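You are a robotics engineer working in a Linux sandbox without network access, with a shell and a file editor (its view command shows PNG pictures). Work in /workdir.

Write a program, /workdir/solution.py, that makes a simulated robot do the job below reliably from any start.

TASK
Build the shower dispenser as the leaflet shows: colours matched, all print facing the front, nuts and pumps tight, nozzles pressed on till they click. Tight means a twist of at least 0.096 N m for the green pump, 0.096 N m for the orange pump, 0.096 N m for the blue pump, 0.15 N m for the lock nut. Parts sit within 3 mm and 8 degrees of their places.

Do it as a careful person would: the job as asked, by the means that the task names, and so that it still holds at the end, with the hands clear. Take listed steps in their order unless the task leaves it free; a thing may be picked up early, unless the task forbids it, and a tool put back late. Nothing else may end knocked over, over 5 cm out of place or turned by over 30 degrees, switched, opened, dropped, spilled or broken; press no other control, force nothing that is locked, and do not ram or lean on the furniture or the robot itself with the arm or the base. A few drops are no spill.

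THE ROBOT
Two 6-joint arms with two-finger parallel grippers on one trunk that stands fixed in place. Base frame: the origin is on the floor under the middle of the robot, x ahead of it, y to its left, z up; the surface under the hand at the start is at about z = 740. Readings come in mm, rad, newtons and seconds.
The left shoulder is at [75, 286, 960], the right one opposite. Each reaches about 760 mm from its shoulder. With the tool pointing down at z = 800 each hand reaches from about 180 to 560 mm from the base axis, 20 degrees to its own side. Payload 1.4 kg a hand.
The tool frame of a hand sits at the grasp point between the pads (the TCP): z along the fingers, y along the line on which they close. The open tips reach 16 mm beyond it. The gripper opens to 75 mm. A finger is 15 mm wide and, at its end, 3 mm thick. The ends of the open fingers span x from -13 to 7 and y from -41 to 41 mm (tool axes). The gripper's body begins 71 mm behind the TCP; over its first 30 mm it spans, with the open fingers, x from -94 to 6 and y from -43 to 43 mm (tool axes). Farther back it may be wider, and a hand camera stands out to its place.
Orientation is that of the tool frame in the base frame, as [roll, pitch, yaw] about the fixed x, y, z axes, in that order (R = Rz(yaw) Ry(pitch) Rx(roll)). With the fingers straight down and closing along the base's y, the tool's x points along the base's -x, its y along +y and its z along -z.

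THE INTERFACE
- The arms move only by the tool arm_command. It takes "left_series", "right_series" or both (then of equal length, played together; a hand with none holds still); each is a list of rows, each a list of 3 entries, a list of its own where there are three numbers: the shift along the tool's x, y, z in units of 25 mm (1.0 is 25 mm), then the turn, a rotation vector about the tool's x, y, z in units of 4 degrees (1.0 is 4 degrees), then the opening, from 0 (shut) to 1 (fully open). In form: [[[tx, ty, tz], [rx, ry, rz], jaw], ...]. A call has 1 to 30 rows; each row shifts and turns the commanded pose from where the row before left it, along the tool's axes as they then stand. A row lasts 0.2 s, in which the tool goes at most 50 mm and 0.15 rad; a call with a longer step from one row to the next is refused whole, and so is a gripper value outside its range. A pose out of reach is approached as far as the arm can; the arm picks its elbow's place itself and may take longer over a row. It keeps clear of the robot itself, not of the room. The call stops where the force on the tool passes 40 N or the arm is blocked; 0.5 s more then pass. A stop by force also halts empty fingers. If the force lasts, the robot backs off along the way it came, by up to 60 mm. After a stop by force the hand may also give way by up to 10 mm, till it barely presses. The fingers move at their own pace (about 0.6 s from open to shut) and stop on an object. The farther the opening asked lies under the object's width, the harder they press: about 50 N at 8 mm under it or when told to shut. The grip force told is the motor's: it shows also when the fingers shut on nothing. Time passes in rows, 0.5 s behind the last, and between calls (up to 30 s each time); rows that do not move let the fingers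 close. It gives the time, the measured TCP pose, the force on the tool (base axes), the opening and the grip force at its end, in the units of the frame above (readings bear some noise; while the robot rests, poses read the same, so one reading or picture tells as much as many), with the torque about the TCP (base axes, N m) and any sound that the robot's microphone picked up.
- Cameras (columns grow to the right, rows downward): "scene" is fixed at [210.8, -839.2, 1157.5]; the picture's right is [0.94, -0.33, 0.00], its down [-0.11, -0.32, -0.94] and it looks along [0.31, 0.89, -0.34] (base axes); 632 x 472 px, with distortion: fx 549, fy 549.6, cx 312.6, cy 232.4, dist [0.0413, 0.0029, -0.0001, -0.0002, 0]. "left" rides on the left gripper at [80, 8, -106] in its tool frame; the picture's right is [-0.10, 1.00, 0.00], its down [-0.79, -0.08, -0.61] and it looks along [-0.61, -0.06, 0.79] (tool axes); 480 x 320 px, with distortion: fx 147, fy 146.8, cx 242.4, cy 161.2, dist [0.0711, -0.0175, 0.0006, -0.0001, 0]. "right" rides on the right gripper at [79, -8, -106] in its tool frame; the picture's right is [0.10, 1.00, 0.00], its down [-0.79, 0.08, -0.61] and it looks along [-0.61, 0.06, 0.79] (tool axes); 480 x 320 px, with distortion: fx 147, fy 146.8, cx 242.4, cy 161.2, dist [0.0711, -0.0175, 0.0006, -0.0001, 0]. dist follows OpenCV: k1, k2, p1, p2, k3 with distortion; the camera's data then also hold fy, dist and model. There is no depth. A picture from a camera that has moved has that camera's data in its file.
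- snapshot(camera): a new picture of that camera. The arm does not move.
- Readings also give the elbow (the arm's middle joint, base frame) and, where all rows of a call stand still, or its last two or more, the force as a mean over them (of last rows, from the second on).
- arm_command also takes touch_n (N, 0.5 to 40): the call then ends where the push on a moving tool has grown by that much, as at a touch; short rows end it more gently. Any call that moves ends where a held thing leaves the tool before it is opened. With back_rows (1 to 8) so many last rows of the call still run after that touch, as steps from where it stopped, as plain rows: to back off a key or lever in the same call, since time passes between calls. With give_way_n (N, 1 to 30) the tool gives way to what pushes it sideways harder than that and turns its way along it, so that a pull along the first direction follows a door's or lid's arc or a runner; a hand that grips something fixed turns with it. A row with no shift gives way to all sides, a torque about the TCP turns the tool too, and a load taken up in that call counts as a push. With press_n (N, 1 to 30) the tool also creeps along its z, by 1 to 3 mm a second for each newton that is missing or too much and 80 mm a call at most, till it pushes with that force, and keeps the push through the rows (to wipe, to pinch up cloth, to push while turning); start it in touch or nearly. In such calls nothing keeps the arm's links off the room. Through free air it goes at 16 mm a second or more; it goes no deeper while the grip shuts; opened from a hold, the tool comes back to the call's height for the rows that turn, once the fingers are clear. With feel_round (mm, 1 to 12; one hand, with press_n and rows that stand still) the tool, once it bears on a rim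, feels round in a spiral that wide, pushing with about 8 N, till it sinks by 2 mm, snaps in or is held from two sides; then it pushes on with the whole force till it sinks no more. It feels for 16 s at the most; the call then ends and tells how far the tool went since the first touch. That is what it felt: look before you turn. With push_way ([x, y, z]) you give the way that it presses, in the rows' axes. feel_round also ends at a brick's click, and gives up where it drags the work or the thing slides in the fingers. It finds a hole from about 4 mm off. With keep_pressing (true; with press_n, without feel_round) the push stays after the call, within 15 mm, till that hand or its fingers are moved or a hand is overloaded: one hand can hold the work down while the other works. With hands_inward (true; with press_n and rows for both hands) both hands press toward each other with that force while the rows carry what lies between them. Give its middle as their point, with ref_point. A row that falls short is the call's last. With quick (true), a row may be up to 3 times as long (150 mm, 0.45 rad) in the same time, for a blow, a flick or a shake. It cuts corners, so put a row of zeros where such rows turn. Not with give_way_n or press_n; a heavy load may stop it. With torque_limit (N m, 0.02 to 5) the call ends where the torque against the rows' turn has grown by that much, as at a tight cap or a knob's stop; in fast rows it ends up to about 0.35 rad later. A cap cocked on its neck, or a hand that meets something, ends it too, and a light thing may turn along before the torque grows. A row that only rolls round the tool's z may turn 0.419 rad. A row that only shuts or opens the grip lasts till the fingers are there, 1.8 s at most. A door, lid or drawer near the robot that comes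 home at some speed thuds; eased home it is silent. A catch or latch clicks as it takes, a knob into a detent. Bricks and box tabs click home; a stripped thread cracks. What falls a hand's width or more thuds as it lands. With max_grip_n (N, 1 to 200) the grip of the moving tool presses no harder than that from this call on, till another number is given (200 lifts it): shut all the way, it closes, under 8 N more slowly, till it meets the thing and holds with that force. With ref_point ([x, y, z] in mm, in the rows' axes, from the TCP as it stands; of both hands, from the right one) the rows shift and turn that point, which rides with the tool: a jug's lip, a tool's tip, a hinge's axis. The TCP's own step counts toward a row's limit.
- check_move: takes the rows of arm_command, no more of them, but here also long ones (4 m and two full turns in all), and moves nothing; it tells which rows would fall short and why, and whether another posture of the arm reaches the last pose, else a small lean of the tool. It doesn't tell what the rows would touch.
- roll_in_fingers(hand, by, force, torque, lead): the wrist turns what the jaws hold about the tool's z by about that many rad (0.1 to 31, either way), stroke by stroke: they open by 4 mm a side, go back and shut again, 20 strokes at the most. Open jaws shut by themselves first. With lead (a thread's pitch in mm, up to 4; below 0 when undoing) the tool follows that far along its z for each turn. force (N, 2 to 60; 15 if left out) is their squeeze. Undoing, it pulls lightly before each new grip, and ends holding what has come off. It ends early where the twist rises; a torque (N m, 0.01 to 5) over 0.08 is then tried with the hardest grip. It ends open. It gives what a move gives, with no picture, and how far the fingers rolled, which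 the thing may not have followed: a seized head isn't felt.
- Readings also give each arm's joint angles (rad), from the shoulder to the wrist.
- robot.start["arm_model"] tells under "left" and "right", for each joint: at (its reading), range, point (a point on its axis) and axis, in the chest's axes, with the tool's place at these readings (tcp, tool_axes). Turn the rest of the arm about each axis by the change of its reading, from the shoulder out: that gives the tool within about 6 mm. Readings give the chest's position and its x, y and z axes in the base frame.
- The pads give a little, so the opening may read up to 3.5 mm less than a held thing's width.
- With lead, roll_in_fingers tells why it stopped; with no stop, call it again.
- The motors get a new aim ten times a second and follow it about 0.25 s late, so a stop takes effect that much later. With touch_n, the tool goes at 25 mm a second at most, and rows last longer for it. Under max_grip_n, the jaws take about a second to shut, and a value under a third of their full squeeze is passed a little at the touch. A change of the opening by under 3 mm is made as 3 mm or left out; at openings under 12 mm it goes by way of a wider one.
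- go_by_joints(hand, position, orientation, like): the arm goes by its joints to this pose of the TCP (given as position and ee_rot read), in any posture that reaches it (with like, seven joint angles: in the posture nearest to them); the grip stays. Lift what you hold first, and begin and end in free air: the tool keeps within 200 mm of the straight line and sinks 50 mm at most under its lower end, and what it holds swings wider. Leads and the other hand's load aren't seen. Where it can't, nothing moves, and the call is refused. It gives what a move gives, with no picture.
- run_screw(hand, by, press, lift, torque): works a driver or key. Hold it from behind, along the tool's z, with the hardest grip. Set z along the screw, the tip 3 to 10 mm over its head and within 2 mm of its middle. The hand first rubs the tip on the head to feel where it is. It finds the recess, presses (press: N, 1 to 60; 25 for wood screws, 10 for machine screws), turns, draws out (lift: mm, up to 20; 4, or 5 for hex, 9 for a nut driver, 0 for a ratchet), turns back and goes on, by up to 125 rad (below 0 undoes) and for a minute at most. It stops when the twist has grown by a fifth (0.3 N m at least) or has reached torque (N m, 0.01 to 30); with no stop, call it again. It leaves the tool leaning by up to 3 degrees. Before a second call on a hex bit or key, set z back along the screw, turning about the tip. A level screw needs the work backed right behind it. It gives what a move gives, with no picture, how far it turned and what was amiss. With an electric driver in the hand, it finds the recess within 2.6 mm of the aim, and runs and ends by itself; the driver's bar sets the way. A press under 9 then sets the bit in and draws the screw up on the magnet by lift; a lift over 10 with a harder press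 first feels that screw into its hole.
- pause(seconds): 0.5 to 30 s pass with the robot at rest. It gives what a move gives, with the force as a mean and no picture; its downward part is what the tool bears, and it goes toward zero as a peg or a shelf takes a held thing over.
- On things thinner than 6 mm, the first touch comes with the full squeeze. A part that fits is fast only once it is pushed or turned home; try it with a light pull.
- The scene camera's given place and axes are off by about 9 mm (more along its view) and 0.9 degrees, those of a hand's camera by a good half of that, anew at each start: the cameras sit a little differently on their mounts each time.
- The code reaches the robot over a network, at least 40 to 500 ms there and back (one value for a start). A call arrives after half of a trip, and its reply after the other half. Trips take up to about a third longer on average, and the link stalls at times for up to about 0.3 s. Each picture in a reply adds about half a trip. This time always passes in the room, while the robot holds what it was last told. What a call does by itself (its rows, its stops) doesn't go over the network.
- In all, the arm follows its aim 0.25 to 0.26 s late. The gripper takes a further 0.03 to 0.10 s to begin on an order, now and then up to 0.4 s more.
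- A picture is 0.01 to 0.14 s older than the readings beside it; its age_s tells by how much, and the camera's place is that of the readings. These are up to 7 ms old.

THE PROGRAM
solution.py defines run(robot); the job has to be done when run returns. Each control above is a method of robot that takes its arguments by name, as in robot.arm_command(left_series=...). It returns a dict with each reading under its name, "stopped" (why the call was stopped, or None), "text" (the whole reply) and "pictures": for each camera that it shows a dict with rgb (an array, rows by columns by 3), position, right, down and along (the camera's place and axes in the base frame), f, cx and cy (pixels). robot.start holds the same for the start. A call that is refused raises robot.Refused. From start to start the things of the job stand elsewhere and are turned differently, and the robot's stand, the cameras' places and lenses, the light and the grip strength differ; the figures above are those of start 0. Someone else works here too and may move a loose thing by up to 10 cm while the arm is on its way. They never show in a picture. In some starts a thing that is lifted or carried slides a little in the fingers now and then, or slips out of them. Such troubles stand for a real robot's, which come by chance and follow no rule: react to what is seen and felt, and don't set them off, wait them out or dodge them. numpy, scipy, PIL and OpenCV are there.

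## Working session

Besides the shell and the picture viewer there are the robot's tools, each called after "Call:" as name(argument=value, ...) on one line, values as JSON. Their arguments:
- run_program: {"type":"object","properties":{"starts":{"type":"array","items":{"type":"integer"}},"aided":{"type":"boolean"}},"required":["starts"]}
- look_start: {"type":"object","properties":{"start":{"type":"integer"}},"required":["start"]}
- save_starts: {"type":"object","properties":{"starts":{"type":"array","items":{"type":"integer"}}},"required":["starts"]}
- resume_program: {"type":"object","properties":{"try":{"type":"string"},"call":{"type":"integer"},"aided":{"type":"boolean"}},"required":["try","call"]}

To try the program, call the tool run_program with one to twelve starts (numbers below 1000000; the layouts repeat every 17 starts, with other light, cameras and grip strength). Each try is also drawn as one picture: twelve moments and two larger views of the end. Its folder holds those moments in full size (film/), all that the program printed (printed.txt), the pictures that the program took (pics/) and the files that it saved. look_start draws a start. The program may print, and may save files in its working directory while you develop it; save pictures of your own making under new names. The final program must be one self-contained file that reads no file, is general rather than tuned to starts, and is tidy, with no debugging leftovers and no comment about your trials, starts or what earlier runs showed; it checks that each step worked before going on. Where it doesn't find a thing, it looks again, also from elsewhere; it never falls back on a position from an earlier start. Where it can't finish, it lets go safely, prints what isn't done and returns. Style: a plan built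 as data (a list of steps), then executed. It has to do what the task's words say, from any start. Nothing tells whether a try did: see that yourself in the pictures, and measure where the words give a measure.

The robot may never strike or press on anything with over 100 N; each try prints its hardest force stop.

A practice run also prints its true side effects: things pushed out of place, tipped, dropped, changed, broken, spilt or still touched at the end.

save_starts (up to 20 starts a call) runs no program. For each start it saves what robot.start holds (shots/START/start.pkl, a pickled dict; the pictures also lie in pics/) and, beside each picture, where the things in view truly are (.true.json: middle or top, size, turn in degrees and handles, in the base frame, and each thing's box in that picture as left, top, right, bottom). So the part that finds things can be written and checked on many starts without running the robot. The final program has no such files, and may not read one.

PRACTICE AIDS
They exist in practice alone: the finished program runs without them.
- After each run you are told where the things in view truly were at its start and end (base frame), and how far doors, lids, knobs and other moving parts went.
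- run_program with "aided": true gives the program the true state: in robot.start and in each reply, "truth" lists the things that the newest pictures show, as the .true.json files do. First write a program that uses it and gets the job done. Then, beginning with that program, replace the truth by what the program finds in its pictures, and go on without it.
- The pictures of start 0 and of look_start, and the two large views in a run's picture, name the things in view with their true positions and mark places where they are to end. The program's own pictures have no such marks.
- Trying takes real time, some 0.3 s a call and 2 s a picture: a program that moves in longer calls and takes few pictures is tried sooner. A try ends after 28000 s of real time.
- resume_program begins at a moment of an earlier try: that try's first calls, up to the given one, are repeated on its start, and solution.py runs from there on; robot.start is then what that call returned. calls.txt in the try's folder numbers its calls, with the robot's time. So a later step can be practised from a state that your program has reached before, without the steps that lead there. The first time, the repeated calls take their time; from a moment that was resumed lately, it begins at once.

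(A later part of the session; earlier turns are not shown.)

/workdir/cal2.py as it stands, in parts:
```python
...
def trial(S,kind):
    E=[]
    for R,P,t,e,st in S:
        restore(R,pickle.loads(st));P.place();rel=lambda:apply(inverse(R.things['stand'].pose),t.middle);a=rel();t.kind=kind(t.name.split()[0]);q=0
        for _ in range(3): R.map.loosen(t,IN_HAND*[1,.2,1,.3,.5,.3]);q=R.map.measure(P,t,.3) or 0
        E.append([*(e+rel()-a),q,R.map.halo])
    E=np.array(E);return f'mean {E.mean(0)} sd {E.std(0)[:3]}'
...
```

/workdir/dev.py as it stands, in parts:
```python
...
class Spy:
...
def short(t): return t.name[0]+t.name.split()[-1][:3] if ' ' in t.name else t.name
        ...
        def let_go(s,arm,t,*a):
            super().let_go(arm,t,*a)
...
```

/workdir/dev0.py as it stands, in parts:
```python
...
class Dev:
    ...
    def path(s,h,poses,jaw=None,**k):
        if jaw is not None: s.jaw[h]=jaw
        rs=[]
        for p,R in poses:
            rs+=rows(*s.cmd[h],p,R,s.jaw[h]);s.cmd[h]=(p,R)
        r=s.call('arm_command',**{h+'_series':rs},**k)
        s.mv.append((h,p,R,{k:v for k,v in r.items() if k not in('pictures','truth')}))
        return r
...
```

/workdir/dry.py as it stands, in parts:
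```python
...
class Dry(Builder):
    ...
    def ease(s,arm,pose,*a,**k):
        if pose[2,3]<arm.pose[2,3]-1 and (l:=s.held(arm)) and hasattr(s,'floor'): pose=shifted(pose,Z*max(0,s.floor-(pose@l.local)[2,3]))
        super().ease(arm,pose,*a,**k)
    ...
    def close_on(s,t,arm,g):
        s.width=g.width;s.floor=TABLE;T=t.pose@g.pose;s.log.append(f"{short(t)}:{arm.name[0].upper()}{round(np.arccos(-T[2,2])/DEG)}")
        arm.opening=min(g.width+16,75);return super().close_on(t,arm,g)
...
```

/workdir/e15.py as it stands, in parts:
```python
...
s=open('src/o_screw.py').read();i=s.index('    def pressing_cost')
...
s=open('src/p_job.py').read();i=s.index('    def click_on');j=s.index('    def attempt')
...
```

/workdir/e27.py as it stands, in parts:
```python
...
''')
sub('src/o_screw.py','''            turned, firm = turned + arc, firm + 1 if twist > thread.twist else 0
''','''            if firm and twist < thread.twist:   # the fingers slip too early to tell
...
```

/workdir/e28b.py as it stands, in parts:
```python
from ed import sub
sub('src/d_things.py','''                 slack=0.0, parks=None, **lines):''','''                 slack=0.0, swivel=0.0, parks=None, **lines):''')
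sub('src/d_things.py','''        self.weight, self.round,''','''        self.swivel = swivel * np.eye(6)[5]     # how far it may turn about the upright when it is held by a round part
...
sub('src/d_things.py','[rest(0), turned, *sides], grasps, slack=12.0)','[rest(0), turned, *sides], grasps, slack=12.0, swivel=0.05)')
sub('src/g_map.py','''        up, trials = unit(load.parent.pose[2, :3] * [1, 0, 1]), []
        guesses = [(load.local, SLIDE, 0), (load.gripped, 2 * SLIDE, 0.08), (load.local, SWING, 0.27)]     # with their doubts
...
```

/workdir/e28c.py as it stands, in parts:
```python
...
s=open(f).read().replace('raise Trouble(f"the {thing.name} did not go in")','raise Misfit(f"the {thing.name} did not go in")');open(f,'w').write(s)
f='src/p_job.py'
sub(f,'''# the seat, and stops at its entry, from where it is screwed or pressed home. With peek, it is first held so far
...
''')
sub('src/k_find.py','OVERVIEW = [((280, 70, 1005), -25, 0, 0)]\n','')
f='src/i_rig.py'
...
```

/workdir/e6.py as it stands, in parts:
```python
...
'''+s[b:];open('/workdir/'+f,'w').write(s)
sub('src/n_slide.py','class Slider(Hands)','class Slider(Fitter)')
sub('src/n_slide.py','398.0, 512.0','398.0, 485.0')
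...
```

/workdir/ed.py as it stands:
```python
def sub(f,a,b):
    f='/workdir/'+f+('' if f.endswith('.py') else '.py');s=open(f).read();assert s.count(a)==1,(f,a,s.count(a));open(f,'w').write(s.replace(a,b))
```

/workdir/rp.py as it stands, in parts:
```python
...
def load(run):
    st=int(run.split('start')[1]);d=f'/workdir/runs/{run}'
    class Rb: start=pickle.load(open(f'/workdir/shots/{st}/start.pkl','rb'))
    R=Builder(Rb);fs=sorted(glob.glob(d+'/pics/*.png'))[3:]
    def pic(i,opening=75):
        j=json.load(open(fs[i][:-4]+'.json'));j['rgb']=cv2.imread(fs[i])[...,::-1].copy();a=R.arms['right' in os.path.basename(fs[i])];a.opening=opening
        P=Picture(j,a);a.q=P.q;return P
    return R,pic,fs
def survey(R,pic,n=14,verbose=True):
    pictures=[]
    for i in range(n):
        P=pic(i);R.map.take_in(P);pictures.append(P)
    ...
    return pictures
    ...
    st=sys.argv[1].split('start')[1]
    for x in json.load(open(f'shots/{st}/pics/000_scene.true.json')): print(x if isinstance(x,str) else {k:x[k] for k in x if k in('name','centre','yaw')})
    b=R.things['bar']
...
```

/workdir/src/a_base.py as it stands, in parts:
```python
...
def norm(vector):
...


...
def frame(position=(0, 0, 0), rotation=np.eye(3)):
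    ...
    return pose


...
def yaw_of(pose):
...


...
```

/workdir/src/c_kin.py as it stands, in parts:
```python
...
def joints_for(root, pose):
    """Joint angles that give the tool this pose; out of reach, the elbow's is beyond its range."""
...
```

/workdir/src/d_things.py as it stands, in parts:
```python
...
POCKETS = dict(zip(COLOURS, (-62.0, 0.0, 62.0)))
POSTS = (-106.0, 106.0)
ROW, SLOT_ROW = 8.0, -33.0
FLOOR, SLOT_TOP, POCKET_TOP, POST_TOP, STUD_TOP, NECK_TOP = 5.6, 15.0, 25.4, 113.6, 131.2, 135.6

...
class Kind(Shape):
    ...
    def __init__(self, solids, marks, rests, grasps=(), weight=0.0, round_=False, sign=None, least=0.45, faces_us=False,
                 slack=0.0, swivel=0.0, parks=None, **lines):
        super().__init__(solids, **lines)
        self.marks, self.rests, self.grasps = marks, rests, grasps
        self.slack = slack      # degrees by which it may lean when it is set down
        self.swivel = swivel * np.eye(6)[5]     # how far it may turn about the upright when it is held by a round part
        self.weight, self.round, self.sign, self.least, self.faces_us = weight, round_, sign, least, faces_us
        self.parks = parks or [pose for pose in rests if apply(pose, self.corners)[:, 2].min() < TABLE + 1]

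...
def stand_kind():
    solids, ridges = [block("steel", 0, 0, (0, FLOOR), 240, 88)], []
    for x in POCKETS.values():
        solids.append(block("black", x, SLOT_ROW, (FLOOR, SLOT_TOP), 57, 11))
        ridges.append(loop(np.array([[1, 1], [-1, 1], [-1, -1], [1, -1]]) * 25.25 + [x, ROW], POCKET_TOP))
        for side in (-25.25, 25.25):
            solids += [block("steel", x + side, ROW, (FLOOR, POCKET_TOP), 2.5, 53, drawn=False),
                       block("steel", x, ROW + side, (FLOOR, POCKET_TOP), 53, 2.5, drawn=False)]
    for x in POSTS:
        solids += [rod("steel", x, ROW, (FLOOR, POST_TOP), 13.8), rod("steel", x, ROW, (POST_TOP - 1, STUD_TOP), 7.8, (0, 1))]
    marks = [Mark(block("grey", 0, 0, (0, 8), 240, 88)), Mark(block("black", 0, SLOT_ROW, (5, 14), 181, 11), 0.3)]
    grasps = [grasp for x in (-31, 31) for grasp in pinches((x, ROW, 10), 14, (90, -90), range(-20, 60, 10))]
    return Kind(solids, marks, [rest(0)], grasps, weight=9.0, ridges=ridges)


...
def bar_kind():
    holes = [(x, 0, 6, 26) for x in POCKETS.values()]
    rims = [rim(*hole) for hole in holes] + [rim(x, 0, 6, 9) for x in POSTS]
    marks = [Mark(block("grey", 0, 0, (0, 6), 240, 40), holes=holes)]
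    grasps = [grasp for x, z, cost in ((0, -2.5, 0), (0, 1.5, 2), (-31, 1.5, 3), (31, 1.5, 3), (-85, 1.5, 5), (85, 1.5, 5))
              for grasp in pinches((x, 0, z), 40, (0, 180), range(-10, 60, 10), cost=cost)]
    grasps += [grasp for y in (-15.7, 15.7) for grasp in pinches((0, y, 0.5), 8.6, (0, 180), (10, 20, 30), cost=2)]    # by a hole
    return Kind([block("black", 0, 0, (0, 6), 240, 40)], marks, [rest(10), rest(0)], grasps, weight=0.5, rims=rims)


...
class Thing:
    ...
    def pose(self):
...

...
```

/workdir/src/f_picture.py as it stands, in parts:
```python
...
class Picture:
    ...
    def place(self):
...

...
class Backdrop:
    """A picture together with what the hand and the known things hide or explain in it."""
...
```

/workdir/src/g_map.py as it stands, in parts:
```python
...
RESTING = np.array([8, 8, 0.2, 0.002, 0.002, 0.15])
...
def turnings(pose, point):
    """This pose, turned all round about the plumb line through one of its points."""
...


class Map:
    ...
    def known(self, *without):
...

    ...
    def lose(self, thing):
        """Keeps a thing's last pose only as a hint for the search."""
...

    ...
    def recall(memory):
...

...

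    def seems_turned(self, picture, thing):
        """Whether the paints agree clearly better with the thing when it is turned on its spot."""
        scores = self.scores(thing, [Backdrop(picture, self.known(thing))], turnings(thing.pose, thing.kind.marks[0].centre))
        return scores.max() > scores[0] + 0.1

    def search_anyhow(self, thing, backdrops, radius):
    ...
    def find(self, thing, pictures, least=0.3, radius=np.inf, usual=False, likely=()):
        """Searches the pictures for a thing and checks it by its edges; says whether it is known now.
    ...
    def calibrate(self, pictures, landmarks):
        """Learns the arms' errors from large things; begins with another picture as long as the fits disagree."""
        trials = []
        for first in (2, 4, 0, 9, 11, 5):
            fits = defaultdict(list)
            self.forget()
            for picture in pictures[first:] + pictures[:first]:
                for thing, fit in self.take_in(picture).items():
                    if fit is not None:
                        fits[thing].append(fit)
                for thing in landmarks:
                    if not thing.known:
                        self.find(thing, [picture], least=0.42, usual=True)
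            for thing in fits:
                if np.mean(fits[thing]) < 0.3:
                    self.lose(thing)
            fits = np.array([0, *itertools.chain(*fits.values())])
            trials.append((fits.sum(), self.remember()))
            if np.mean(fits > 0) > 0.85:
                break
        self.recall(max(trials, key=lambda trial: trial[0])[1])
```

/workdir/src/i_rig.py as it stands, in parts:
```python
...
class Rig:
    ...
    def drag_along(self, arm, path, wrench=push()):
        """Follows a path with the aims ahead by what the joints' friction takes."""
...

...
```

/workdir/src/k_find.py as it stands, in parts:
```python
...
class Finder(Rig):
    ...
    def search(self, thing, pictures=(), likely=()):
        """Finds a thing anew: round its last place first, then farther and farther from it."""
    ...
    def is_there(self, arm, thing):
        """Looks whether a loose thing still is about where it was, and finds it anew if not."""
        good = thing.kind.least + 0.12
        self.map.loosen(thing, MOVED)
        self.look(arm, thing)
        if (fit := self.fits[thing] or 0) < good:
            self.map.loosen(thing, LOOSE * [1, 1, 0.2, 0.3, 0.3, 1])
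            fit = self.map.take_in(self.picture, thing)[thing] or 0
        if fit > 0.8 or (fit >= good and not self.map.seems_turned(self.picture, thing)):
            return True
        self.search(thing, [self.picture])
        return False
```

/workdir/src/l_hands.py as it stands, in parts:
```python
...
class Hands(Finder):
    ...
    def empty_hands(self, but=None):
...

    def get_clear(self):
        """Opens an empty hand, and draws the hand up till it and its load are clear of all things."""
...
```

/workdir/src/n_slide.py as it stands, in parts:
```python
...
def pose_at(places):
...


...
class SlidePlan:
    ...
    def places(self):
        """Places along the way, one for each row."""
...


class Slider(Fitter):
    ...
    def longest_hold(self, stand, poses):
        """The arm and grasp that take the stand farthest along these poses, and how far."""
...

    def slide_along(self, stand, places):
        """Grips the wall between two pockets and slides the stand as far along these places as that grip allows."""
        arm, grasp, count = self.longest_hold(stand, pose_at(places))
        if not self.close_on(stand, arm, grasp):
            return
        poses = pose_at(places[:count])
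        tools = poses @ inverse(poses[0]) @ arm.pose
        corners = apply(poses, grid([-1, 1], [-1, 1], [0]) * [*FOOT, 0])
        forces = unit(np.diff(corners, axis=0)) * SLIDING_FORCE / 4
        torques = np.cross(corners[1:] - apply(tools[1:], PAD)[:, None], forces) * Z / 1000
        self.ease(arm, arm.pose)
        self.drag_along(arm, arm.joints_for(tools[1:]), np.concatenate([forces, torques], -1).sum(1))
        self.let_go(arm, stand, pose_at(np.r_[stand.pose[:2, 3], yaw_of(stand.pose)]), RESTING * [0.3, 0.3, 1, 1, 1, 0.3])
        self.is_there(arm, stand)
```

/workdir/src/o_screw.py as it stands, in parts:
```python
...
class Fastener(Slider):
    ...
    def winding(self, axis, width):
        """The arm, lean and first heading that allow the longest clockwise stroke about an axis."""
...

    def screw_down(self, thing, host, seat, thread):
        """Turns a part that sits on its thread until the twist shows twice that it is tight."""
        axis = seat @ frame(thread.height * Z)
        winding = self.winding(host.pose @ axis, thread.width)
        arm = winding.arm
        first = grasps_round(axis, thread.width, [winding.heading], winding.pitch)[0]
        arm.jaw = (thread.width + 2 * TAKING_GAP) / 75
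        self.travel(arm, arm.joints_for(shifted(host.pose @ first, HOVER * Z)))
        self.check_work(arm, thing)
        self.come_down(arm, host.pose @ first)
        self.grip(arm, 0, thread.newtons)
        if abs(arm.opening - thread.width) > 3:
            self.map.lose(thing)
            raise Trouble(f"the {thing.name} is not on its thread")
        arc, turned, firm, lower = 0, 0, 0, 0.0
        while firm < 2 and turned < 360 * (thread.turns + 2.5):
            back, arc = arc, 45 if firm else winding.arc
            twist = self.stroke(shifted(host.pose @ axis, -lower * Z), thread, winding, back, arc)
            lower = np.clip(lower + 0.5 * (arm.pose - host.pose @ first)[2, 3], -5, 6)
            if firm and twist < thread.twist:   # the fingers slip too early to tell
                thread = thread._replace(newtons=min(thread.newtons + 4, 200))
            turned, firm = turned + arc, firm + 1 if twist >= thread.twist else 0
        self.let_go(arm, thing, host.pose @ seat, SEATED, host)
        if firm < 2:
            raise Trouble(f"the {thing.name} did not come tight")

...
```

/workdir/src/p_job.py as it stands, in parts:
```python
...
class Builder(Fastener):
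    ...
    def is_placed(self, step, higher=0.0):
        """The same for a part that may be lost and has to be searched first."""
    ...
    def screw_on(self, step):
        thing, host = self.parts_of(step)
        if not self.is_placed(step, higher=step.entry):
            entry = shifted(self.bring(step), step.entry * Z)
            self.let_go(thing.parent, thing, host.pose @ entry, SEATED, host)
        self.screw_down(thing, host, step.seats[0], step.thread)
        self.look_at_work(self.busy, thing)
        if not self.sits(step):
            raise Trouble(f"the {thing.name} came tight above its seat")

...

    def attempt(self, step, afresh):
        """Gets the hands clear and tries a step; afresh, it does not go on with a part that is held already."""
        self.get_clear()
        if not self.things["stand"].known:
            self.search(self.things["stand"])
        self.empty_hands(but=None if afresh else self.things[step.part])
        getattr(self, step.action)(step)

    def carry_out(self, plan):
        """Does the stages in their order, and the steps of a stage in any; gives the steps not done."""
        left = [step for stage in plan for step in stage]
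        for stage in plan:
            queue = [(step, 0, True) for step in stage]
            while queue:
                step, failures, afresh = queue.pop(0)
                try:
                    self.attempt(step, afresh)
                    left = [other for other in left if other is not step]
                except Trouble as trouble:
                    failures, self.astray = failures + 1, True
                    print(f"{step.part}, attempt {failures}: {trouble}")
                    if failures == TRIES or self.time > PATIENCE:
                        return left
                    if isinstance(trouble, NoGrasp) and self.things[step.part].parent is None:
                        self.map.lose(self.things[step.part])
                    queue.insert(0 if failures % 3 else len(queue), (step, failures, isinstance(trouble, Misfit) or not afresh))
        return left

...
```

View /workdir/v/m.png

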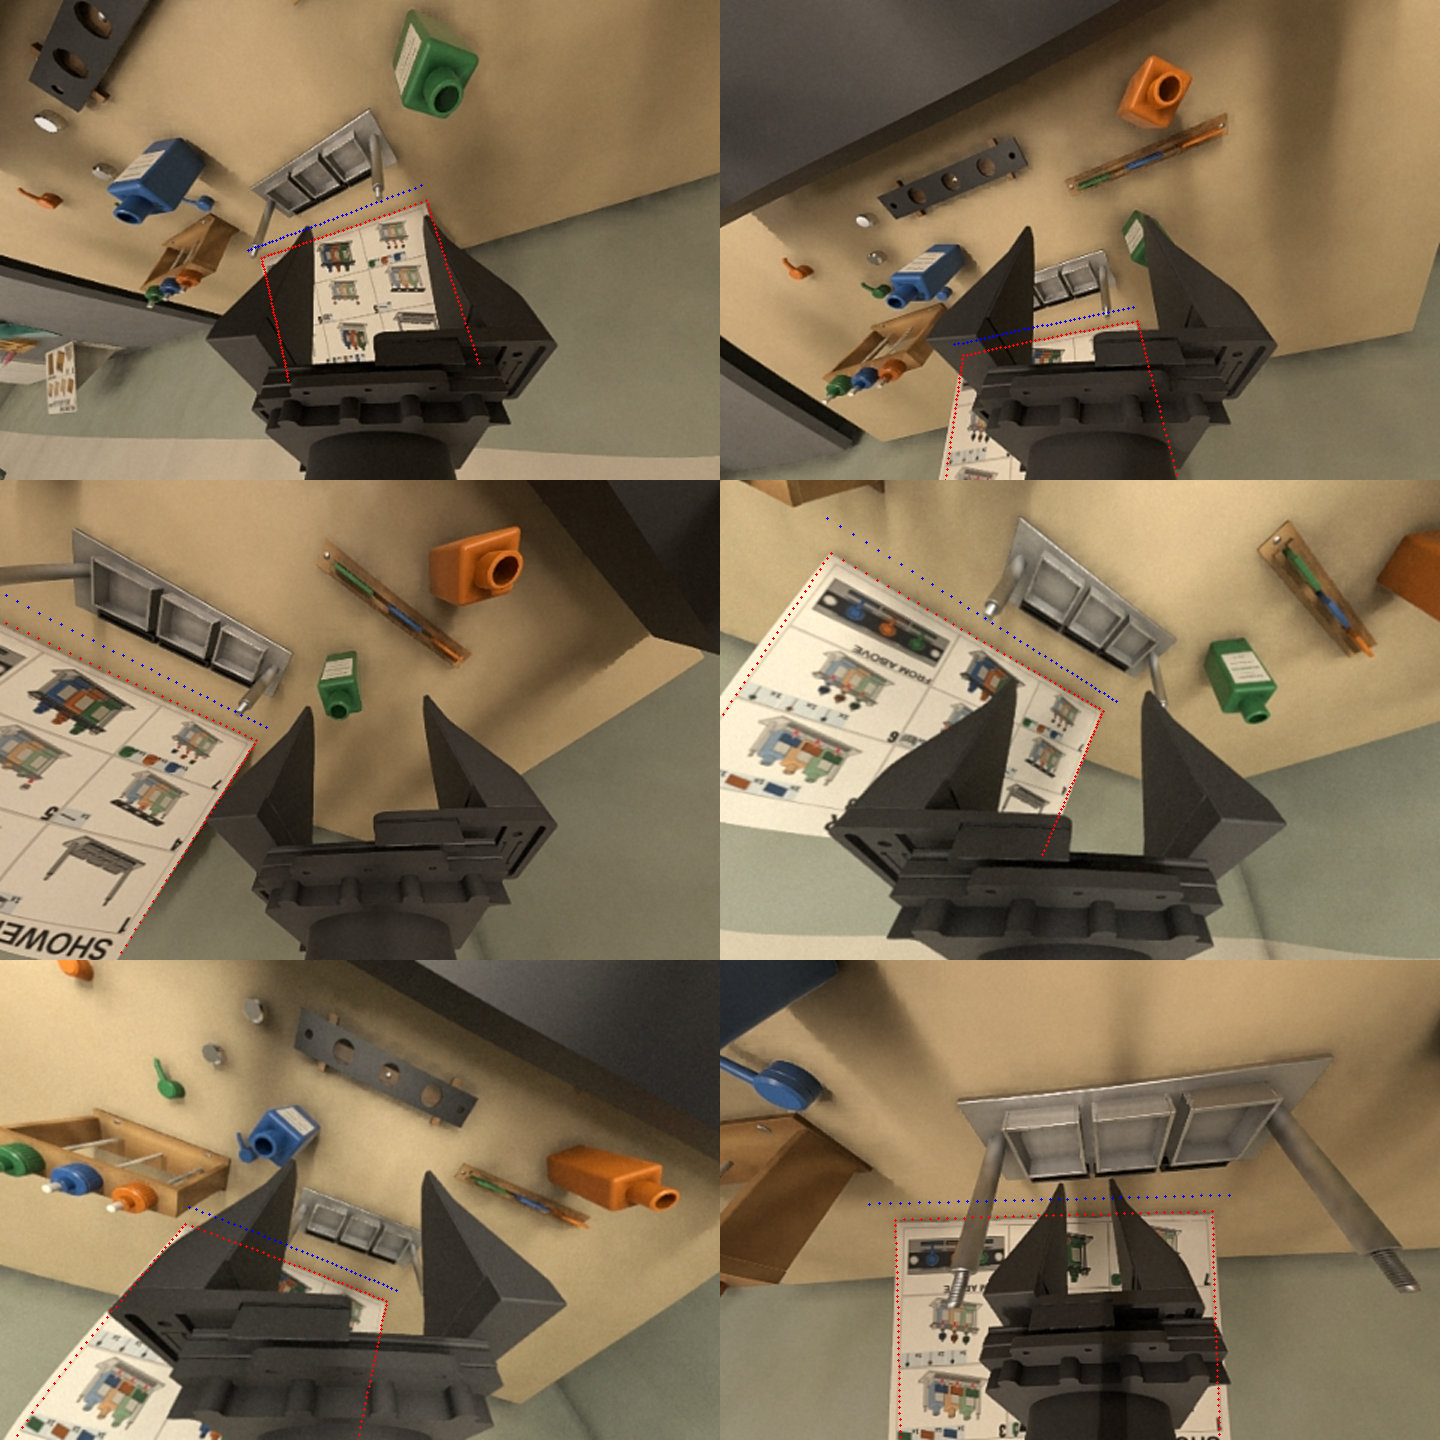

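```bash
cd /workdir && for f in runs/0{2,3}*/log.txt; do if grep -q "\] slide " $f; then echo "$(basename $(dirname $f)) L$(( $(echo $f | sed 's/.*start\([0-9]*\).*/\1/') % 17 )) $(grep -E "\] slide |  hold | slid est|TROUBLE stand" $f | sed 's/^\[[0-9|]*\] *//' | cut -c1-62 | tr '\n' ';' | cut -c1-420)"; fi; done | tail -42
```

```text
029_start1043 L6 slide [545.8,-36.8,113.6] -> [482,-28,270];hold right 29 of 43 to [510,-28] -137;slid est [526.6,-51] -138 true [527,-48,740] -139;slide [526.6,-51,-138.1] -> [482,-28,-90];hold right 18 of 18 to [482,-28] -90;slid est [499.5,-33.4] -95 true [500,-31,740] -95;slide [499.5,-33.4,-94.8] -> [482,-28,-90];hold right 5 of 5 to [482,-28] -90;slid est [491.1,-32.3] -91 true [491,-30,740] -91;slide [491.1,-32.3,-90.5] -> [48
029_start1044 L7 slide [439.4,-203.4,160] -> [454,-140,270];hold right 22 of 35 to [482,-154] -134;slid est [487.5,-171.1] -137 true [490,-162,740] -136;slide [487.5,-171.1,-136.5] -> [454,-126,-90];hold right 17 of 17 to [454,-126] -90;slid est [471.6,-132.6] -93 true [474,-124,740] -93;
029_start1045 L8 slide [572.5,75.2,62.2] -> [482,70,-90];hold left 24 of 44 to [552,70] -30;slid est [560.5,90.7] -30 true [562,92,740] -29;slide [560.5,90.7,-29.6] -> [482,70,-90];hold left 22 of 22 to [482,70] -90;slid est [495.8,78] -86 true [497,79,740] -86;slide [495.8,78,-85.9] -> [482,70,-90];hold left 4 of 4 to [482,70] -90;slid est [488.7,74.9] -89 true [490,77,740] -89;slide [488.7,74.9,-89.1] -> [482,70,-90];hold left 3 of
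029_start1046 L9 slide [451.5,64.7,13.8] -> [440,70,-90];hold right 26 of 26 to [440,70] -90;slid est [445.1,71.2] -88 true [447,70,740] -88;
029_start1047 L10 slide [552.8,-21.6,-126.7] -> [426,-42,-90];hold right 22 of 22 to [426,-42] -90;slid est [433,-42.5] -92 true [434,-39,740] -91;
029_start1048 L11 slide [437.1,-152.2,165.3] -> [412,-84,270];hold left 32 of 32 to [412,-84] -90;slid est [417.9,-85.1] -91 true [421,-86,740] -91;
029_start1050 L13 slide [467.8,-45,90.1] -> [440,-42,270];hold right 39 of 45 to [440,-42] -115;slid est [438.5,6.4] -142 true [438,8,740] -142;slide [438.5,6.4,-142.5] -> [440,-42,-90];hold right 18 of 18 to [440,-42] -90;slid est [447.2,-41.3] -90 true [448,-40,740] -90;
029_start1052 L15 slide [500.9,-19.5,-86.4] -> [454,-56,-90];hold right 8 of 8 to [454,-56] -90;slid est [463.3,-50.8] -90 true [465,-47,740] -90;
029_start1053 L16 slide [368.7,-42.4,-93] -> [412,-42,-90];hold right 7 of 7 to [412,-42] -90;slid est [401.5,-39.9] -87 true [402,-39,740] -87;
031_start1054 L0 slide [492.4,-27.2,118.1] -> [426,-56,270];hold right 27 of 43 to [496,-28] -128;slid est [508.9,-43.8] -130 true [511,-44,740] -129;slide [508.9,-43.8,-129.6] -> [440,-56,-90];hold right 17 of 17 to [440,-56] -90;slid est [461.8,-54.6] -92 true [463,-56,740] -92;
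031_start1057 L3 slide [509.1,-109.8,96.4] -> [440,-112,270];hold right 30 of 47 to [509.1,-109.8] -137;slid est [519.6,-130.4] -138 true [522,-127,740] -138;slide [519.6,-130.4,-138.4] -> [440,-112,-90];hold right 21 of 21 to [440,-112] -90;slid est [460.3,-114.6] -94 true [463,-112,740] -93;
031_start1059 L5 slide [532.5,-92.2,176.4] -> [440,-42,270];hold left 29 of 34 to [492.5,-42] -90;slid est [531.8,-91.1] 177 true [534,-89,740] 177;slide [531.8,-91.1,176.6] -> [440,-42,270];hold left 34 of 34 to [440,-42] -90;slid est [454.6,-36.8] -90 true [455,-35,740] -90;
031_start1060 L6 slide [545.1,-35.5,113.6] -> [482,-28,270];hold right 29 of 43 to [510,-28] -137;slid est [524.9,-49.8] -139 true [526,-49,740] -139;slide [524.9,-49.8,-138.7] -> [482,-28,-90];hold right 18 of 18 to [482,-28] -90;slid est [496.7,-35] -95 true [498,-33,740] -95;slide [496.7,-35,-94.7] -> [482,-14,-90];hold right 7 of 7 to [482,-14] -90;slid est [495.3,-23.3] -91 true [496,-22,740] -91;slide [495.3,-23.3,-91.2] -> [48
031_start1061 L7 slide [439.7,-203.1,160.1] -> [454,-140,270];hold right 22 of 35 to [482,-154] -133;slid est [491.1,-172.3] -136 true [493,-164,740] -136;slide [491.1,-172.3,-136.4] -> [454,-126,-90];hold right 18 of 18 to [454,-126] -90;slid est [464.6,-129.6] -93 true [467,-121,740] -93;
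031_start1062 L8 slide [566.9,60.7,62.9] -> [412,-210,-90];hold left 49 of 65 to [426,-210] -25;slid est [571.4,62.6] -118 true [574,77,740] 62;slide [571.4,62.6,-117.5] -> [468,-28,-90];hold left 21 of 21 to [468,-28] -90;TROUBLE stand no free way for the left arm ['attempt', 'slide_;slide [571.4,62.6,-117.5] -> [468,-28,-90];hold left 21 of 21 to [468,-28] -90;TROUBLE stand no free way for the left arm ['attempt', 'slide_;slide [57
031_start1066 L12 slide [577.6,-62.7,-162.5] -> [482,-42,-90];hold left 20 of 26 to [546.2,-54.8] -90;slid est [574.4,-64.3] -162 true [579,-64,740] -162;slide [574.4,-64.3,-162.3] -> [482,-42,-90];hold left 20 of 26 to [546.2,-54.8] -90;slid est [576.6,-63] -162 true [579,-64,740] -162;slide [576.6,-63,-162.2] -> [482,-42,-90];hold left 20 of 26 to [546.2,-54.8] -90;slid est [550.3,-52.5] -91 true [553,-54,740] -91;slide [550.3,-52.5
031_start1067 L13 slide [467.6,-43.6,89.9] -> [440,-42,-90];hold left 38 of 45 to [440,-42] -61;TROUBLE stand the stand slipped out of the fingers ['attempt',;slide [436.1,-16.8,5.5] -> [440,-42,-90];hold right 25 of 25 to [440,-42] -90;TROUBLE stand the stand slipped out of the fingers ['attempt',;
031_start1068 L14 slide [485.3,61.3,170.6] -> [426,42,270];hold left 30 of 30 to [426,42] -90;slid est [446.2,44.1] -92 true [450,41,740] -92;
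031_start1069 L15 slide [498.1,-21.6,-86.5] -> [454,-56,-90];hold right 8 of 8 to [454,-56] -90;slid est [467.7,-49.9] -89 true [469,-44,740] -89;
031_start1070 L16 slide [368.8,-43.2,-93] -> [412,-56,-90];hold right 7 of 7 to [412,-56] -90;slid est [398.7,-50.9] -89 true [401,-51,740] -89;slide [398.7,-50.9,-89.1] -> [412,-56,-90];hold right 3 of 3 to [412,-56] -90;slid est [410.7,-53.8] -90 true [413,-56,740] -89;
035_start1073 L2 slide [476.3,3.1,77.3] -> [440,0,-90];hold left 30 of 48 to [510,-14] -38;TROUBLE stand the stand slipped out of the fingers ['attempt',;slide [503.8,14.4,-0.2] -> [440,0,-90];hold right 29 of 29 to [440,0] -90;slid est [451.9,2.5] -88 true [454,5,740] -88;
035_start1075 L4 slide [471,-90.7,-1.1] -> [440,0,-90];hold right 33 of 33 to [440,0] -90;slid est [435.8,-5.5] -92 true [435,-6,740] -92;
035_start1076 L5 slide [533.5,-91,176.5] -> [440,-42,270];hold left 34 of 34 to [440,-42] -90;slid est [533.7,-90.1] 177 true [534,-89,740] 177;slide [533.7,-90.1,176.5] -> [440,-42,270];hold left 28 of 34 to [504.2,-42] -90;slid est [509.4,-39.4] -89 true [508,-37,740] -89;slide [509.4,-39.4,-89.2] -> [440,-42,-90];hold right 8 of 8 to [440,-42] -90;slid est [448.2,-45.7] -92 true [448,-45,740] -92;
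035_start1078 L7 slide [437.6,-202.6,159.8] -> [454,-140,270];hold right 22 of 35 to [482,-154] -134;slid est [488.2,-171.4] -137 true [492,-163,740] -136;slide [488.2,-171.4,-136.7] -> [454,-126,-90];hold right 17 of 17 to [454,-126] -90;slid est [467.9,-130.4] -93 true [471,-121,740] -92;
035_start1079 L8 slide [573,73.8,62] -> [482,56,-90];hold left 24 of 44 to [552,70] -30;slid est [554.3,97.6] -26 true [560,98,740] -26;slide [554.3,97.6,-26.4] -> [482,56,-90];hold left 24 of 24 to [482,56] -90;slid est [502.5,63.7] -85 true [506,66,740] -85;slide [502.5,63.7,-84.8] -> [482,56,-90];hold left 5 of 5 to [482,56] -90;slid est [492.8,60.7] -90 true [497,63,740] -90;slide [492.8,60.7,-90.1] -> [482,56,-90];hold left 3 of
035_start1080 L9 slide [451.2,65.3,14.1] -> [440,70,-90];hold right 26 of 26 to [440,70] -90;slid est [443.8,68.9] -89 true [446,68,740] -89;
035_start1081 L10 slide [552.5,-21.4,-126.6] -> [426,-42,-90];hold right 22 of 22 to [426,-42] -90;slid est [435.6,-41.8] -92 true [437,-39,740] -91;
035_start1082 L11 slide [438.1,-153.4,165.4] -> [412,-84,270];hold left 32 of 32 to [412,-84] -90;slid est [419.4,-86.2] -91 true [422,-85,740] -92;
035_start1083 L12 slide [575.5,-63.6,-162.6] -> [482,-42,-90];hold left 20 of 26 to [546.2,-54.8] -90;slid est [575,-63.1] -163 true [579,-64,740] -162;slide [575,-63.1,-162.7] -> [482,-42,-90];hold left 20 of 26 to [546.2,-54.8] -90;slid est [548.1,-48.9] -91 true [551,-52,740] -90;slide [548.1,-48.9,-90.6] -> [482,-42,-90];hold right 8 of 8 to [482,-42] -90;slid est [496.2,-46.1] -93 true [500,-50,740] -93;slide [496.2,-46.1,-93] ->
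035_start1084 L13 slide [466.7,-43.6,89.9] -> [440,-42,-90];hold left 37 of 44 to [440,-42] -61;TROUBLE stand the fingers did not get round the stand ['attemp;slide [464.1,-41.9,89.9] -> [440,-42,-90];hold left 37 of 44 to [440,-42] -61;TROUBLE stand the stand slipped out of the fingers ['attempt',;slide [438.2,-20.2,4.4] -> [440,-42,-90];hold right 25 of 25 to [440,-42] -90;slid est [465.2,-32.8] -89 true [467,-34,740] -89;
035_start1086 L15 slide [501.2,-19.8,-86.5] -> [454,-56,-90];hold right 8 of 8 to [454,-56] -90;slid est [464.1,-49.9] -90 true [466,-45,740] -89;
036_start1088 L0 slide [492,-26,118.2] -> [426,-56,270];hold right 27 of 43 to [496,-28] -128;slid est [513.9,-45.3] -130 true;slide [513.9,-45.3,-130.2] -> [440,-56,-90];hold right 18 of 18 to [440,-56] -90;slid est [460.7,-53.6] -93 true;
036_start1091 L3 slide [510.1,-108.1,96.6] -> [440,-112,270];hold right 30 of 47 to [510.1,-108.1] -137;slid est [518.7,-124.6] -138 true;slide [518.7,-124.6,-138.4] -> [440,-112,-90];hold right 20 of 20 to [440,-112] -90;slid est [458.6,-116] -93 true;
036_start1093 L5 slide [533.7,-91.8,176.5] -> [440,-42,270];hold left 34 of 34 to [440,-42] -90;slid est [449.3,-39.6] -91 true;
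036_start1094 L6 slide [544.5,-36.6,113.5] -> [482,-28,270];hold right 29 of 43 to [510,-28] -137;slid est [526.6,-52.7] -140 true;slide [526.6,-52.7,-139.6] -> [482,-28,-90];hold right 18 of 18 to [482,-28] -90;slid est [498.9,-34.4] -94 true;slide [498.9,-34.4,-94.1] -> [482,-28,-90];hold right 5 of 5 to [482,-28] -90;slid est [492,-32.7] -91 true;slide [492,-32.7,-91.1] -> [482,-28,-90];hold right 5 of 5 to [482,-28] -90;slid est 
036_start1096 L8 slide [571.9,71.7,61.6] -> [482,56,-90];hold left 24 of 44 to [552,70] -30;slid est [572.1,73.6] 62 true;slide [572.1,73.6,61.7] -> [482,56,-90];hold left 24 of 44 to [552,70] -30;slid est [563.1,95.1] -28 true;slide [563.1,95.1,-28.3] -> [482,56,-90];hold left 24 of 24 to [482,56] -90;slid est [502.3,67.7] -85 true;slide [502.3,67.7,-84.8] -> [482,56,-90];hold left 5 of 5 to [482,56] -90;slid est [490.7,60.2] -90 tr
036_start1097 L9 slide [452.4,64.8,13.9] -> [440,70,-90];hold right 26 of 26 to [440,70] -90;slid est [449.7,72.8] -88 true;
036_start1100 L12 slide [576.6,-63.2,-162.5] -> [482,-42,-90];hold left 20 of 26 to [546.2,-54.8] -90;slid est [549.8,-52.1] -91 true;slide [549.8,-52.1,-91.4] -> [482,-42,-90];hold right 8 of 8 to [482,-42] -90;slid est [499,-47.6] -93 true;slide [499,-47.6,-92.5] -> [482,-42,-90];hold right 5 of 5 to [482,-42] -90;slid est [493.2,-46.1] -92 true;slide [493.2,-46.1,-91.7] -> [482,-42,-90];hold right 3 of 3 to [482,-42] -90;slid est [
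036_start1101 L13 slide [467.5,-44.3,89.8] -> [440,-42,-90];hold left 38 of 45 to [440,-42] -61;TROUBLE stand the stand slipped out of the fingers ['attempt',;slide [437.5,-10.7,-16.2] -> [440,-42,-90];hold right 21 of 21 to [440,-42] -90;slid est [448.5,-14.8] -17 true;slide [448.5,-14.8,-16.5] -> [440,-42,-90];hold right 21 of 21 to [440,-42] -90;slid est [461.9,-35.7] -89 true;
036_start1102 L14 TROUBLE stand the fingers did not close on the second nut ['at;slide [485.6,60.7,170.9] -> [426,42,270];hold left 30 of 30 to [426,42] -90;slid est [442.1,41.3] -91 true;
036_start1103 L15 slide [501,-20.5,-86.7] -> [454,-56,-90];hold right 8 of 8 to [454,-56] -90;slid est [463.2,-48.7] -90 true;
036_start1104 L16 slide [368.9,-43,-93.2] -> [412,-42,-90];hold right 7 of 7 to [412,-42] -90;slid est [396.6,-41.2] -88 true;slide [396.6,-41.2,-87.7] -> [412,-42,-90];hold right 4 of 4 to [412,-42] -90;slid est [404.6,-40] -90 true;
```

```bash
cd /workdir; for s in 1105 1106 1107 1108 1109 1112 1113 1116 1119 1120; do echo "== $s $(tail -1 runs/037_start$s/calls.txt)"; cut -c1-130 runs/037_start$s/printed.txt; done; grep -h -B3 -A1 "left the tool" runs/03[56]*/log.txt | grep -B3 -A1 "!!" | cut -c1-150 | grep -B3 -A2 stroke | head -60; cat buildtrace.sh build.sh; cat runs/036_start1101/solution.py | tail -5; ls old | tail
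```

```text
== 1105 647 1472.7 s arm_command
orange pump, attempt 1: the orange pump is not on its thread
The dispenser is built.
== 1106 626 1382.0 s arm_command
bar, attempt 1: the bar slipped out of the fingers
green pump, attempt 1: the arm was stopped: stopped in row 20 (right hand): the held thing left the tool; the commanded pose is no
green pump, attempt 2: the arm was stopped: stopped in row 13 (right hand): the held thing left the tool; the commanded pose is no
green pump, attempt 3: the arm was stopped: stopped in row 13 (right hand): the held thing left the tool; the commanded pose is no
green pump, attempt 4: the arm was stopped: stopped in row 12 (right hand): the held thing left the tool; the commanded pose is no
green pump, attempt 5: the arm was stopped: stopped in row 12 (right hand): the held thing left the tool; the commanded pose is no
green pump, attempt 6: the arm was stopped: stopped in row 14 (right hand): the held thing left the tool; the commanded pose is no
The dispenser is built.
== 1107 676 1640.9 s arm_command
bar, attempt 1: the bar slipped out of the fingers
bar, attempt 2: no grasp takes the bar to its place
The dispenser is built.
== 1108 695 1491.7 s arm_command
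blue nameplate, attempt 1: the blue nameplate did not go in
The dispenser is built.
== 1109 606 1325.3 s arm_command
green flask, attempt 1: the stand is not where it was
The dispenser is built.
== 1112 619 1521.0 s arm_command
green pump, attempt 1: the arm was stopped: stopped in row 18 (right hand): the held thing left the tool; the commanded pose is no
The dispenser is built.
== 1113 775 2060.7 s arm_command
green nameplate, attempt 1: the green nameplate did not go all the way down
green nameplate, attempt 2: the green nameplate did not go all the way down
blue nameplate, attempt 1: the fingers did not close on the blue nameplate
The dispenser is built.
== 1116 622 1525.2 s arm_command
orange pump, attempt 1: the fingers lost the thing that they were to turn
orange pump, attempt 2: the arm was stopped: stopped (right hand): the held thing left the tool; the commanded pose is now the mea
The dispenser is built.
== 1119 714 1682.4 s arm_command
green nameplate, attempt 1: the green nameplate did not go in
green nozzle, attempt 1: the fingers did not get round the green nozzle
The dispenser is built.
== 1120 841 1891.7 s arm_command
green flask, attempt 1: the green flask did not go in
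blue nameplate, attempt 1: no grasp takes the blue nameplate to its place
bar, attempt 1: the fingers did not get round the bar
bar, attempt 2: the fingers did not get round the bar
The dispenser is built.
[59|152] !! arm_command stopped in row 12 (left hand): the held thing left the tool; the commanded pose is now the measured one ['stopped in row 12 (l
[59|152] TROUBLE stand the stand slipped out of the fingers ['attempt', 'slide_stand', 'slide_along', 'slide_along', 'drag_along', 'follow', 'send', '
--
[317|754]  stroke 150 twist -0.012 lag 0.11 tq 0.03 open 20.7 pad [1.2,0.5,10.9]
[318|758]  stroke 150 twist -0.001 lag 0.15 tq 0.01 open 20.7 pad [1.9,0.2,13]
[319|764]  stroke 150 twist -0.042 lag 0.01 tq 0.07 open 20.7 pad [1.4,0.7,10.9]
[320|768] !! arm_command stopped in row 16 (left hand): the held thing left the tool; the commanded pose is now the measured one ['stopped in row 16 (
[320|768] TROUBLE first nut the arm was stopped: stopped in row 16 (left hand): the held thing left the tool; the commanded pose is now the measured o
--
[370|917]  stroke 225 twist -0.034 lag 0.01 tq 0.08 open 20.7 pad [0,-0,1.3]
[371|923]  stroke 225 twist 0.209 lag 0.25 tq 0.33 open 20.5 pad [-0.4,0.2,1.4]
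[372|928]  stroke 45 twist 0.093 lag 0.19 tq 0.16 open 20.7 pad [-3.5,0.6,0.5]
[373|932] !! arm_command stopped in row 11 (right hand): the held thing left the tool; the commanded pose is now the measured one ['stopped in row 11 
[373|932] TROUBLE second nut the arm was stopped: stopped in row 11 (right hand): the held thing left the tool; the commanded pose is now the measured
--
[417|985]  stroke 232 twist -0.034 lag 0.04 tq 0.05 open 31.0 pad [-0.9,-0.5,6.3]
[418|992]  stroke 232 twist -0.039 lag 0.05 tq 0.03 open 30.8 pad [-0.8,0.1,3.5]
[419|998]  stroke 232 twist -0.005 lag 0.11 tq 0.04 open 31.0 pad [-0.5,0.1,2.5]
[420|1004] !! arm_command stopped in row 21 (right hand): the held thing left the tool; the commanded pose is now the measured one ['stopped in row 21
[420|1004] TROUBLE orange pump the arm was stopped: stopped in row 21 (right hand): the held thing left the tool; the commanded pose is now the measur
--
[322|807] !! arm_command stopped in row 16 (right hand): the held thing left the tool; the commanded pose is now the measured one ['stopped in row 16 
[322|807] TROUBLE blue nameplate the blue nameplate slipped out of the fingers ['attempt', 'set_in', 'bring', 'fetch', 'set_down', 'set_down', 'carry_
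--
[455|1160]  stroke 180 twist 0.027 lag 0.12 tq 0.09 open 20.7 pad [-2.4,1.9,6]
[456|1166]  stroke 180 twist 0.029 lag 0.13 tq 0.09 open 20.9 pad [-2.2,1.8,4.3]
[457|1172]  stroke 180 twist 0.319 lag 0.46 tq 0.34 open 20.7 pad [-0.5,0.7,5.9]
[458|1176] !! arm_command stopped in row 16 (left hand): the held thing left the tool; the commanded pose is now the measured one ['stopped in row 16 
[458|1176] TROUBLE first nut the arm was stopped: stopped in row 16 (left hand): the held thing left the tool; the commanded pose is now the measured 
#!/bin/sh
cd /workdir && (cat src/*.py; printf '\n\nimport os,pickle,time\ndef truth_poses(t): return {}\n'; sed -e '/^from devv/d' -e '/^def load_look/,$d' dev.py; printf 'def run(robot): full(robot,maxt=99)\n') > solution.py && python3 -c "import solution" && wc solution.py
#!/bin/sh
cd /workdir && cat src/*.py > solution.py && python3 -c "import solution" && wc solution.py
        left=R.carry_out([[s for s in stage if s.part not in done] for stage in PLAN[:stages]]);R.withdraw();print('left',[s.part for s in left])
    except KeyboardInterrupt: print('gave up')
    except Exception: traceback.print_exc(file=R.robot.log);print('crash')
    R.robot.say('END cpu',time.process_time(),'pics',R.robot.npic)
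def run(robot): full(robot,maxt=99)
t10.py
t11.py
t2.py
t3.py
t4.py
t5.py
t6.py
t7.py
t8.py
t9.py
```

```bash
cd /workdir && cat > e30.py <<'E'
from ed import sub
sub('src/g_map.py','''    def seems_turned(self, picture, thing):
        """Whether the paints agree clearly better with the thing when it is turned on its spot."""
        scores = self.scores(thing, [Backdrop(picture, self.known(thing))], turnings(thing.pose, thing.kind.marks[0].centre))
        return scores.max() > scores[0] + 0.1
''','''    def seems_misplaced(self, pictures, thing):
        """Whether the paints agree clearly better with the thing turned on its spot, or shifted by whole pockets."""
        for picture in pictures:
            picture.place()
        poses = np.concatenate([turnings(thing.pose, thing.kind.marks[0].centre), thing.pose @ thing.kind.echoes])
        scores = self.scores(thing, [Backdrop(picture, self.known(thing)) for picture in pictures], poses)
        return scores.max() > scores[0] + 0.1
''')
sub('src/g_map.py','''            if np.mean(fits > 0) > 0.85:
                break
        self.recall(max(trials, key=lambda trial: trial[0])[1])
''','''            if np.mean(fits > 0) > 0.85:
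                break
        self.recall(max(trials, key=lambda trial: trial[0])[1])
        for thing in landmarks:
            if thing.known and self.seems_misplaced(pictures, thing):
                self.lose(thing)
''')
sub('src/k_find.py','not self.map.seems_turned(self.picture, thing)','not self.map.seems_misplaced([self.picture], thing)')
sub('src/d_things.py','''slack=0.0, swivel=0.0, parks=None, **lines):''','''slack=0.0, swivel=0.0, parks=None, echoes=(), **lines):''')
sub('src/d_things.py','''        self.weight, self.round, self.sign''','''        self.echoes = frame(np.outer(echoes, X))    # shifts along its length at which most of its edges fit again
        self.weight, self.round, self.sign''')
sub('src/d_things.py','''POSTS = (-106.0, 106.0)
''','''POSTS = (-106.0, 106.0)
ECHOES = (-124.0, -62.0, 62.0, 124.0)
''')
sub('src/d_things.py','weight=9.0, ridges=ridges)','weight=9.0, echoes=ECHOES, ridges=ridges)')
sub('src/d_things.py','grasps, weight=0.5, rims=rims)','grasps, weight=0.5, echoes=ECHOES, rims=rims)')
sub('src/n_slide.py','''    def slide_along(self, stand, places):
        """Grips the wall between two pockets and slides the stand as far along these places as that grip allows."""
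        arm, grasp, count = self.longest_hold(stand, pose_at(places))
        if not self.close_on(stand, arm, grasp):
            return
        poses = pose_at(places[:count])
        tools''','''    def haul(self, arm, poses):
        """Draws the gripped stand along these poses, a stretch at a time, as long as it follows."""
        tools''')
sub('src/n_slide.py','''        self.ease(arm, arm.pose)
        self.drag_along(arm, arm.joints_for(tools[1:]), np.concatenate([forces, torques], -1).sum(1))
        self.let_go(arm, stand, pose_at(np.r_[stand.pose[:2, 3], yaw_of(stand.pose)]), RESTING * [0.3, 0.3, 1, 1, 1, 0.3])
        self.is_there(arm, stand)''','''        path, wrenches = arm.joints_for(tools[1:]), np.concatenate([forces, torques], -1).sum(1)
        self.ease(arm, arm.pose)
        for rows in np.array_split(np.arange(len(path)), 1 + len(path) // 7):
            self.drag_along(arm, path[rows], wrenches[rows])
            if self.astray:
                return

    def slide_along(self, stand, places):
        """Grips the wall between two pockets and slides the stand as far along these places as that grip allows.

        Whatever happens, the stand is let go on the table."""
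        arm, grasp, count = self.longest_hold(stand, pose_at(places))
        if not self.close_on(stand, arm, grasp):
            return
        try:
            self.haul(arm, pose_at(places[:count]))
        finally:
            if stand.parent is arm:
                self.let_go(arm, stand, pose_at(np.r_[stand.pose[:2, 3], yaw_of(stand.pose)]), RESTING * [0.3, 0.3, 1, 1, 1, 0.3])
        self.is_there(arm, stand)''')
sub('src/o_screw.py','''    def screw_down(self, thing, host, seat, thread):
        """Turns a part that sits on its thread until the twist shows twice that it is tight."""''','''    def screw_down(self, thing, host, seat, thread, begun):
        """Turns a part that sits on its thread until the twist shows twice that it is tight.

        Strokes are short where it may be tight already: after a firm one, and at first if the work was begun before."""''')
sub('src/o_screw.py','45 if firm else winding.arc','45 if firm or (begun and not turned) else winding.arc')
sub('src/p_job.py','''        if not self.is_placed(step, higher=step.entry):
            entry =''','''        begun = self.is_placed(step, higher=step.entry)
        if not begun:
            entry =''')
sub('src/p_job.py','step.seats[0], step.thread)','step.seats[0], step.thread, begun)')
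sub('src/p_job.py','''    def attempt(self, step, afresh):
        """Gets the hands clear and tries a step; afresh, it does not go on with a part that is held already."""
        self.get_clear()
        if not self.things["stand"].known:
            self.search(self.things["stand"])
        self.empty_hands(but=None if afresh else self.things[step.part])
''','''    def attempt(self, step, failures, afresh):
        """Gets the hands clear and tries a step.

        Afresh, it does not go on with a part that is held already; one that failed more than once is then found anew."""
        thing = self.things[step.part]
        was_held = thing.parent in self.arms
        self.get_clear()
        if not self.things["stand"].known:
            self.search(self.things["stand"])
        self.empty_hands(but=None if afresh else thing)
        if afresh and was_held and failures > 1 and thing.known:
            self.search(thing)
''')
sub('src/p_job.py','self.attempt(step, afresh)','self.attempt(step, failures, afresh)')
E
python3 e30.py && cat > rp2.py <<'E'
from rp import *
def truth(st): return {x['name'].replace('lock ','').replace('dispenser ',''):x for x in json.load(open(f'shots/{st}/pics/000_scene.true.json'))['things']}
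for run in sys.argv[1:]:
    R,pic,fs=load(run);T=truth(run.split('start')[1]);out=[]
    orig=R.map.seems_misplaced
    def spy(pictures,thing):
        for p in pictures: p.place()
        B=[Backdrop(p,R.map.known(thing)) for p in pictures];s=R.map.scores(thing,B,turnings(thing.pose,thing.kind.marks[0].centre));e=R.map.scores(thing,B,thing.pose@thing.kind.echoes) if len(thing.kind.echoes) else np.zeros(1)
        out.append(f"{short(thing)} {s[0]:.2f}/{s.max():.2f}/{e.max():.2f} e{norm((thing.middle-T[thing.name]['centre'])[:2]) if thing.name in T else -1:.0f}");return max(s.max(),e.max())>s[0]+.1
    R.map.seems_misplaced=spy
    ps=survey(R,pic,verbose=False)
    for n in ('stand','bar'):
        t=R.things[n]
        if not t.known: ok=R.map.find(t,ps,least=.25,usual=True);out.append(f"REFOUND {n} {ok} e{norm((t.middle-T[n]['centre'])[:2]):.0f}")
    print(run[-4:],' | '.join(out),flush=True)
E
(python3 rp2.py 037_start{1115,1105,1106,1107,1108,1109} > a.txt 2>&1 &  python3 rp2.py 037_start{1112,1113,1116,1118,1119,1120} > b.txt 2>&1; wait); cat a.txt b.txt
```

```text
1115 stand 0.59/0.59/0.31 e2 | bar 0.37/0.37/0.55 e60 | gfla 0.51/0.51/0.00 e5 | ofla 0.43/0.44/0.00 e6 | bfla 0.58/0.58/0.00 e4 | REFOUND bar False e60
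1105 stand 0.62/0.62/0.35 e2 | bar 0.58/0.58/0.40 e2 | gfla 0.53/0.54/0.00 e3 | ofla 0.65/0.65/0.00 e2 | bfla 0.56/0.56/0.00 e2
1106 stand 0.65/0.65/0.33 e2 | bar 0.59/0.59/0.42 e1 | gfla 0.57/0.57/0.00 e3 | ofla 0.46/0.47/0.00 e3 | bfla 0.61/0.61/0.00 e4
1107 stand 0.62/0.62/0.36 e4 | bar 0.56/0.56/0.39 e4 | gfla 0.62/0.64/0.00 e3 | ofla 0.51/0.51/0.00 e3 | bfla 0.51/0.51/0.00 e3
1108 stand 0.60/0.60/0.31 e4 | bar 0.55/0.55/0.36 e3 | gfla 0.60/0.61/0.00 e3 | ofla 0.57/0.57/0.00 e2 | bfla 0.60/0.61/0.00 e2
1109 stand 0.62/0.62/0.37 e3 | bar 0.62/0.62/0.42 e1 | gfla 0.51/0.52/0.00 e7 | ofla 0.59/0.59/0.00 e4 | bfla 0.53/0.53/0.00 e2
1112 stand 0.65/0.65/0.40 e11 | bar 0.62/0.62/0.44 e9 | gfla 0.62/0.62/0.00 e9 | ofla 0.59/0.60/0.00 e9 | bfla 0.63/0.63/0.00 e5
1113 stand 0.55/0.55/0.31 e4 | bar 0.51/0.51/0.36 e3 | gfla 0.50/0.52/0.00 e5 | ofla 0.60/0.60/0.00 e2 | bfla 0.66/0.66/0.00 e4
1116 stand 0.63/0.63/0.37 e3 | bar 0.54/0.54/0.34 e3 | gfla 0.65/0.65/0.00 e3 | ofla 0.52/0.52/0.00 e4 | bfla 0.68/0.68/0.00 e3
1118 stand 0.63/0.63/0.39 e3 | bar 0.59/0.59/0.41 e2 | gfla 0.51/0.51/0.00 e3 | ofla 0.55/0.56/0.00 e4 | bfla 0.56/0.56/0.00 e3
1119 stand 0.59/0.59/0.35 e4 | bar 0.49/0.49/0.32 e4 | gfla 0.55/0.56/0.00 e3 | ofla 0.64/0.64/0.00 e2 | bfla 0.52/0.52/0.00 e4
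1120 stand 0.66/0.66/0.38 e2 | bar 0.60/0.60/0.40 e3 | ofla 0.66/0.66/0.00 e2 | bfla 0.59/0.60/0.00 e2
```

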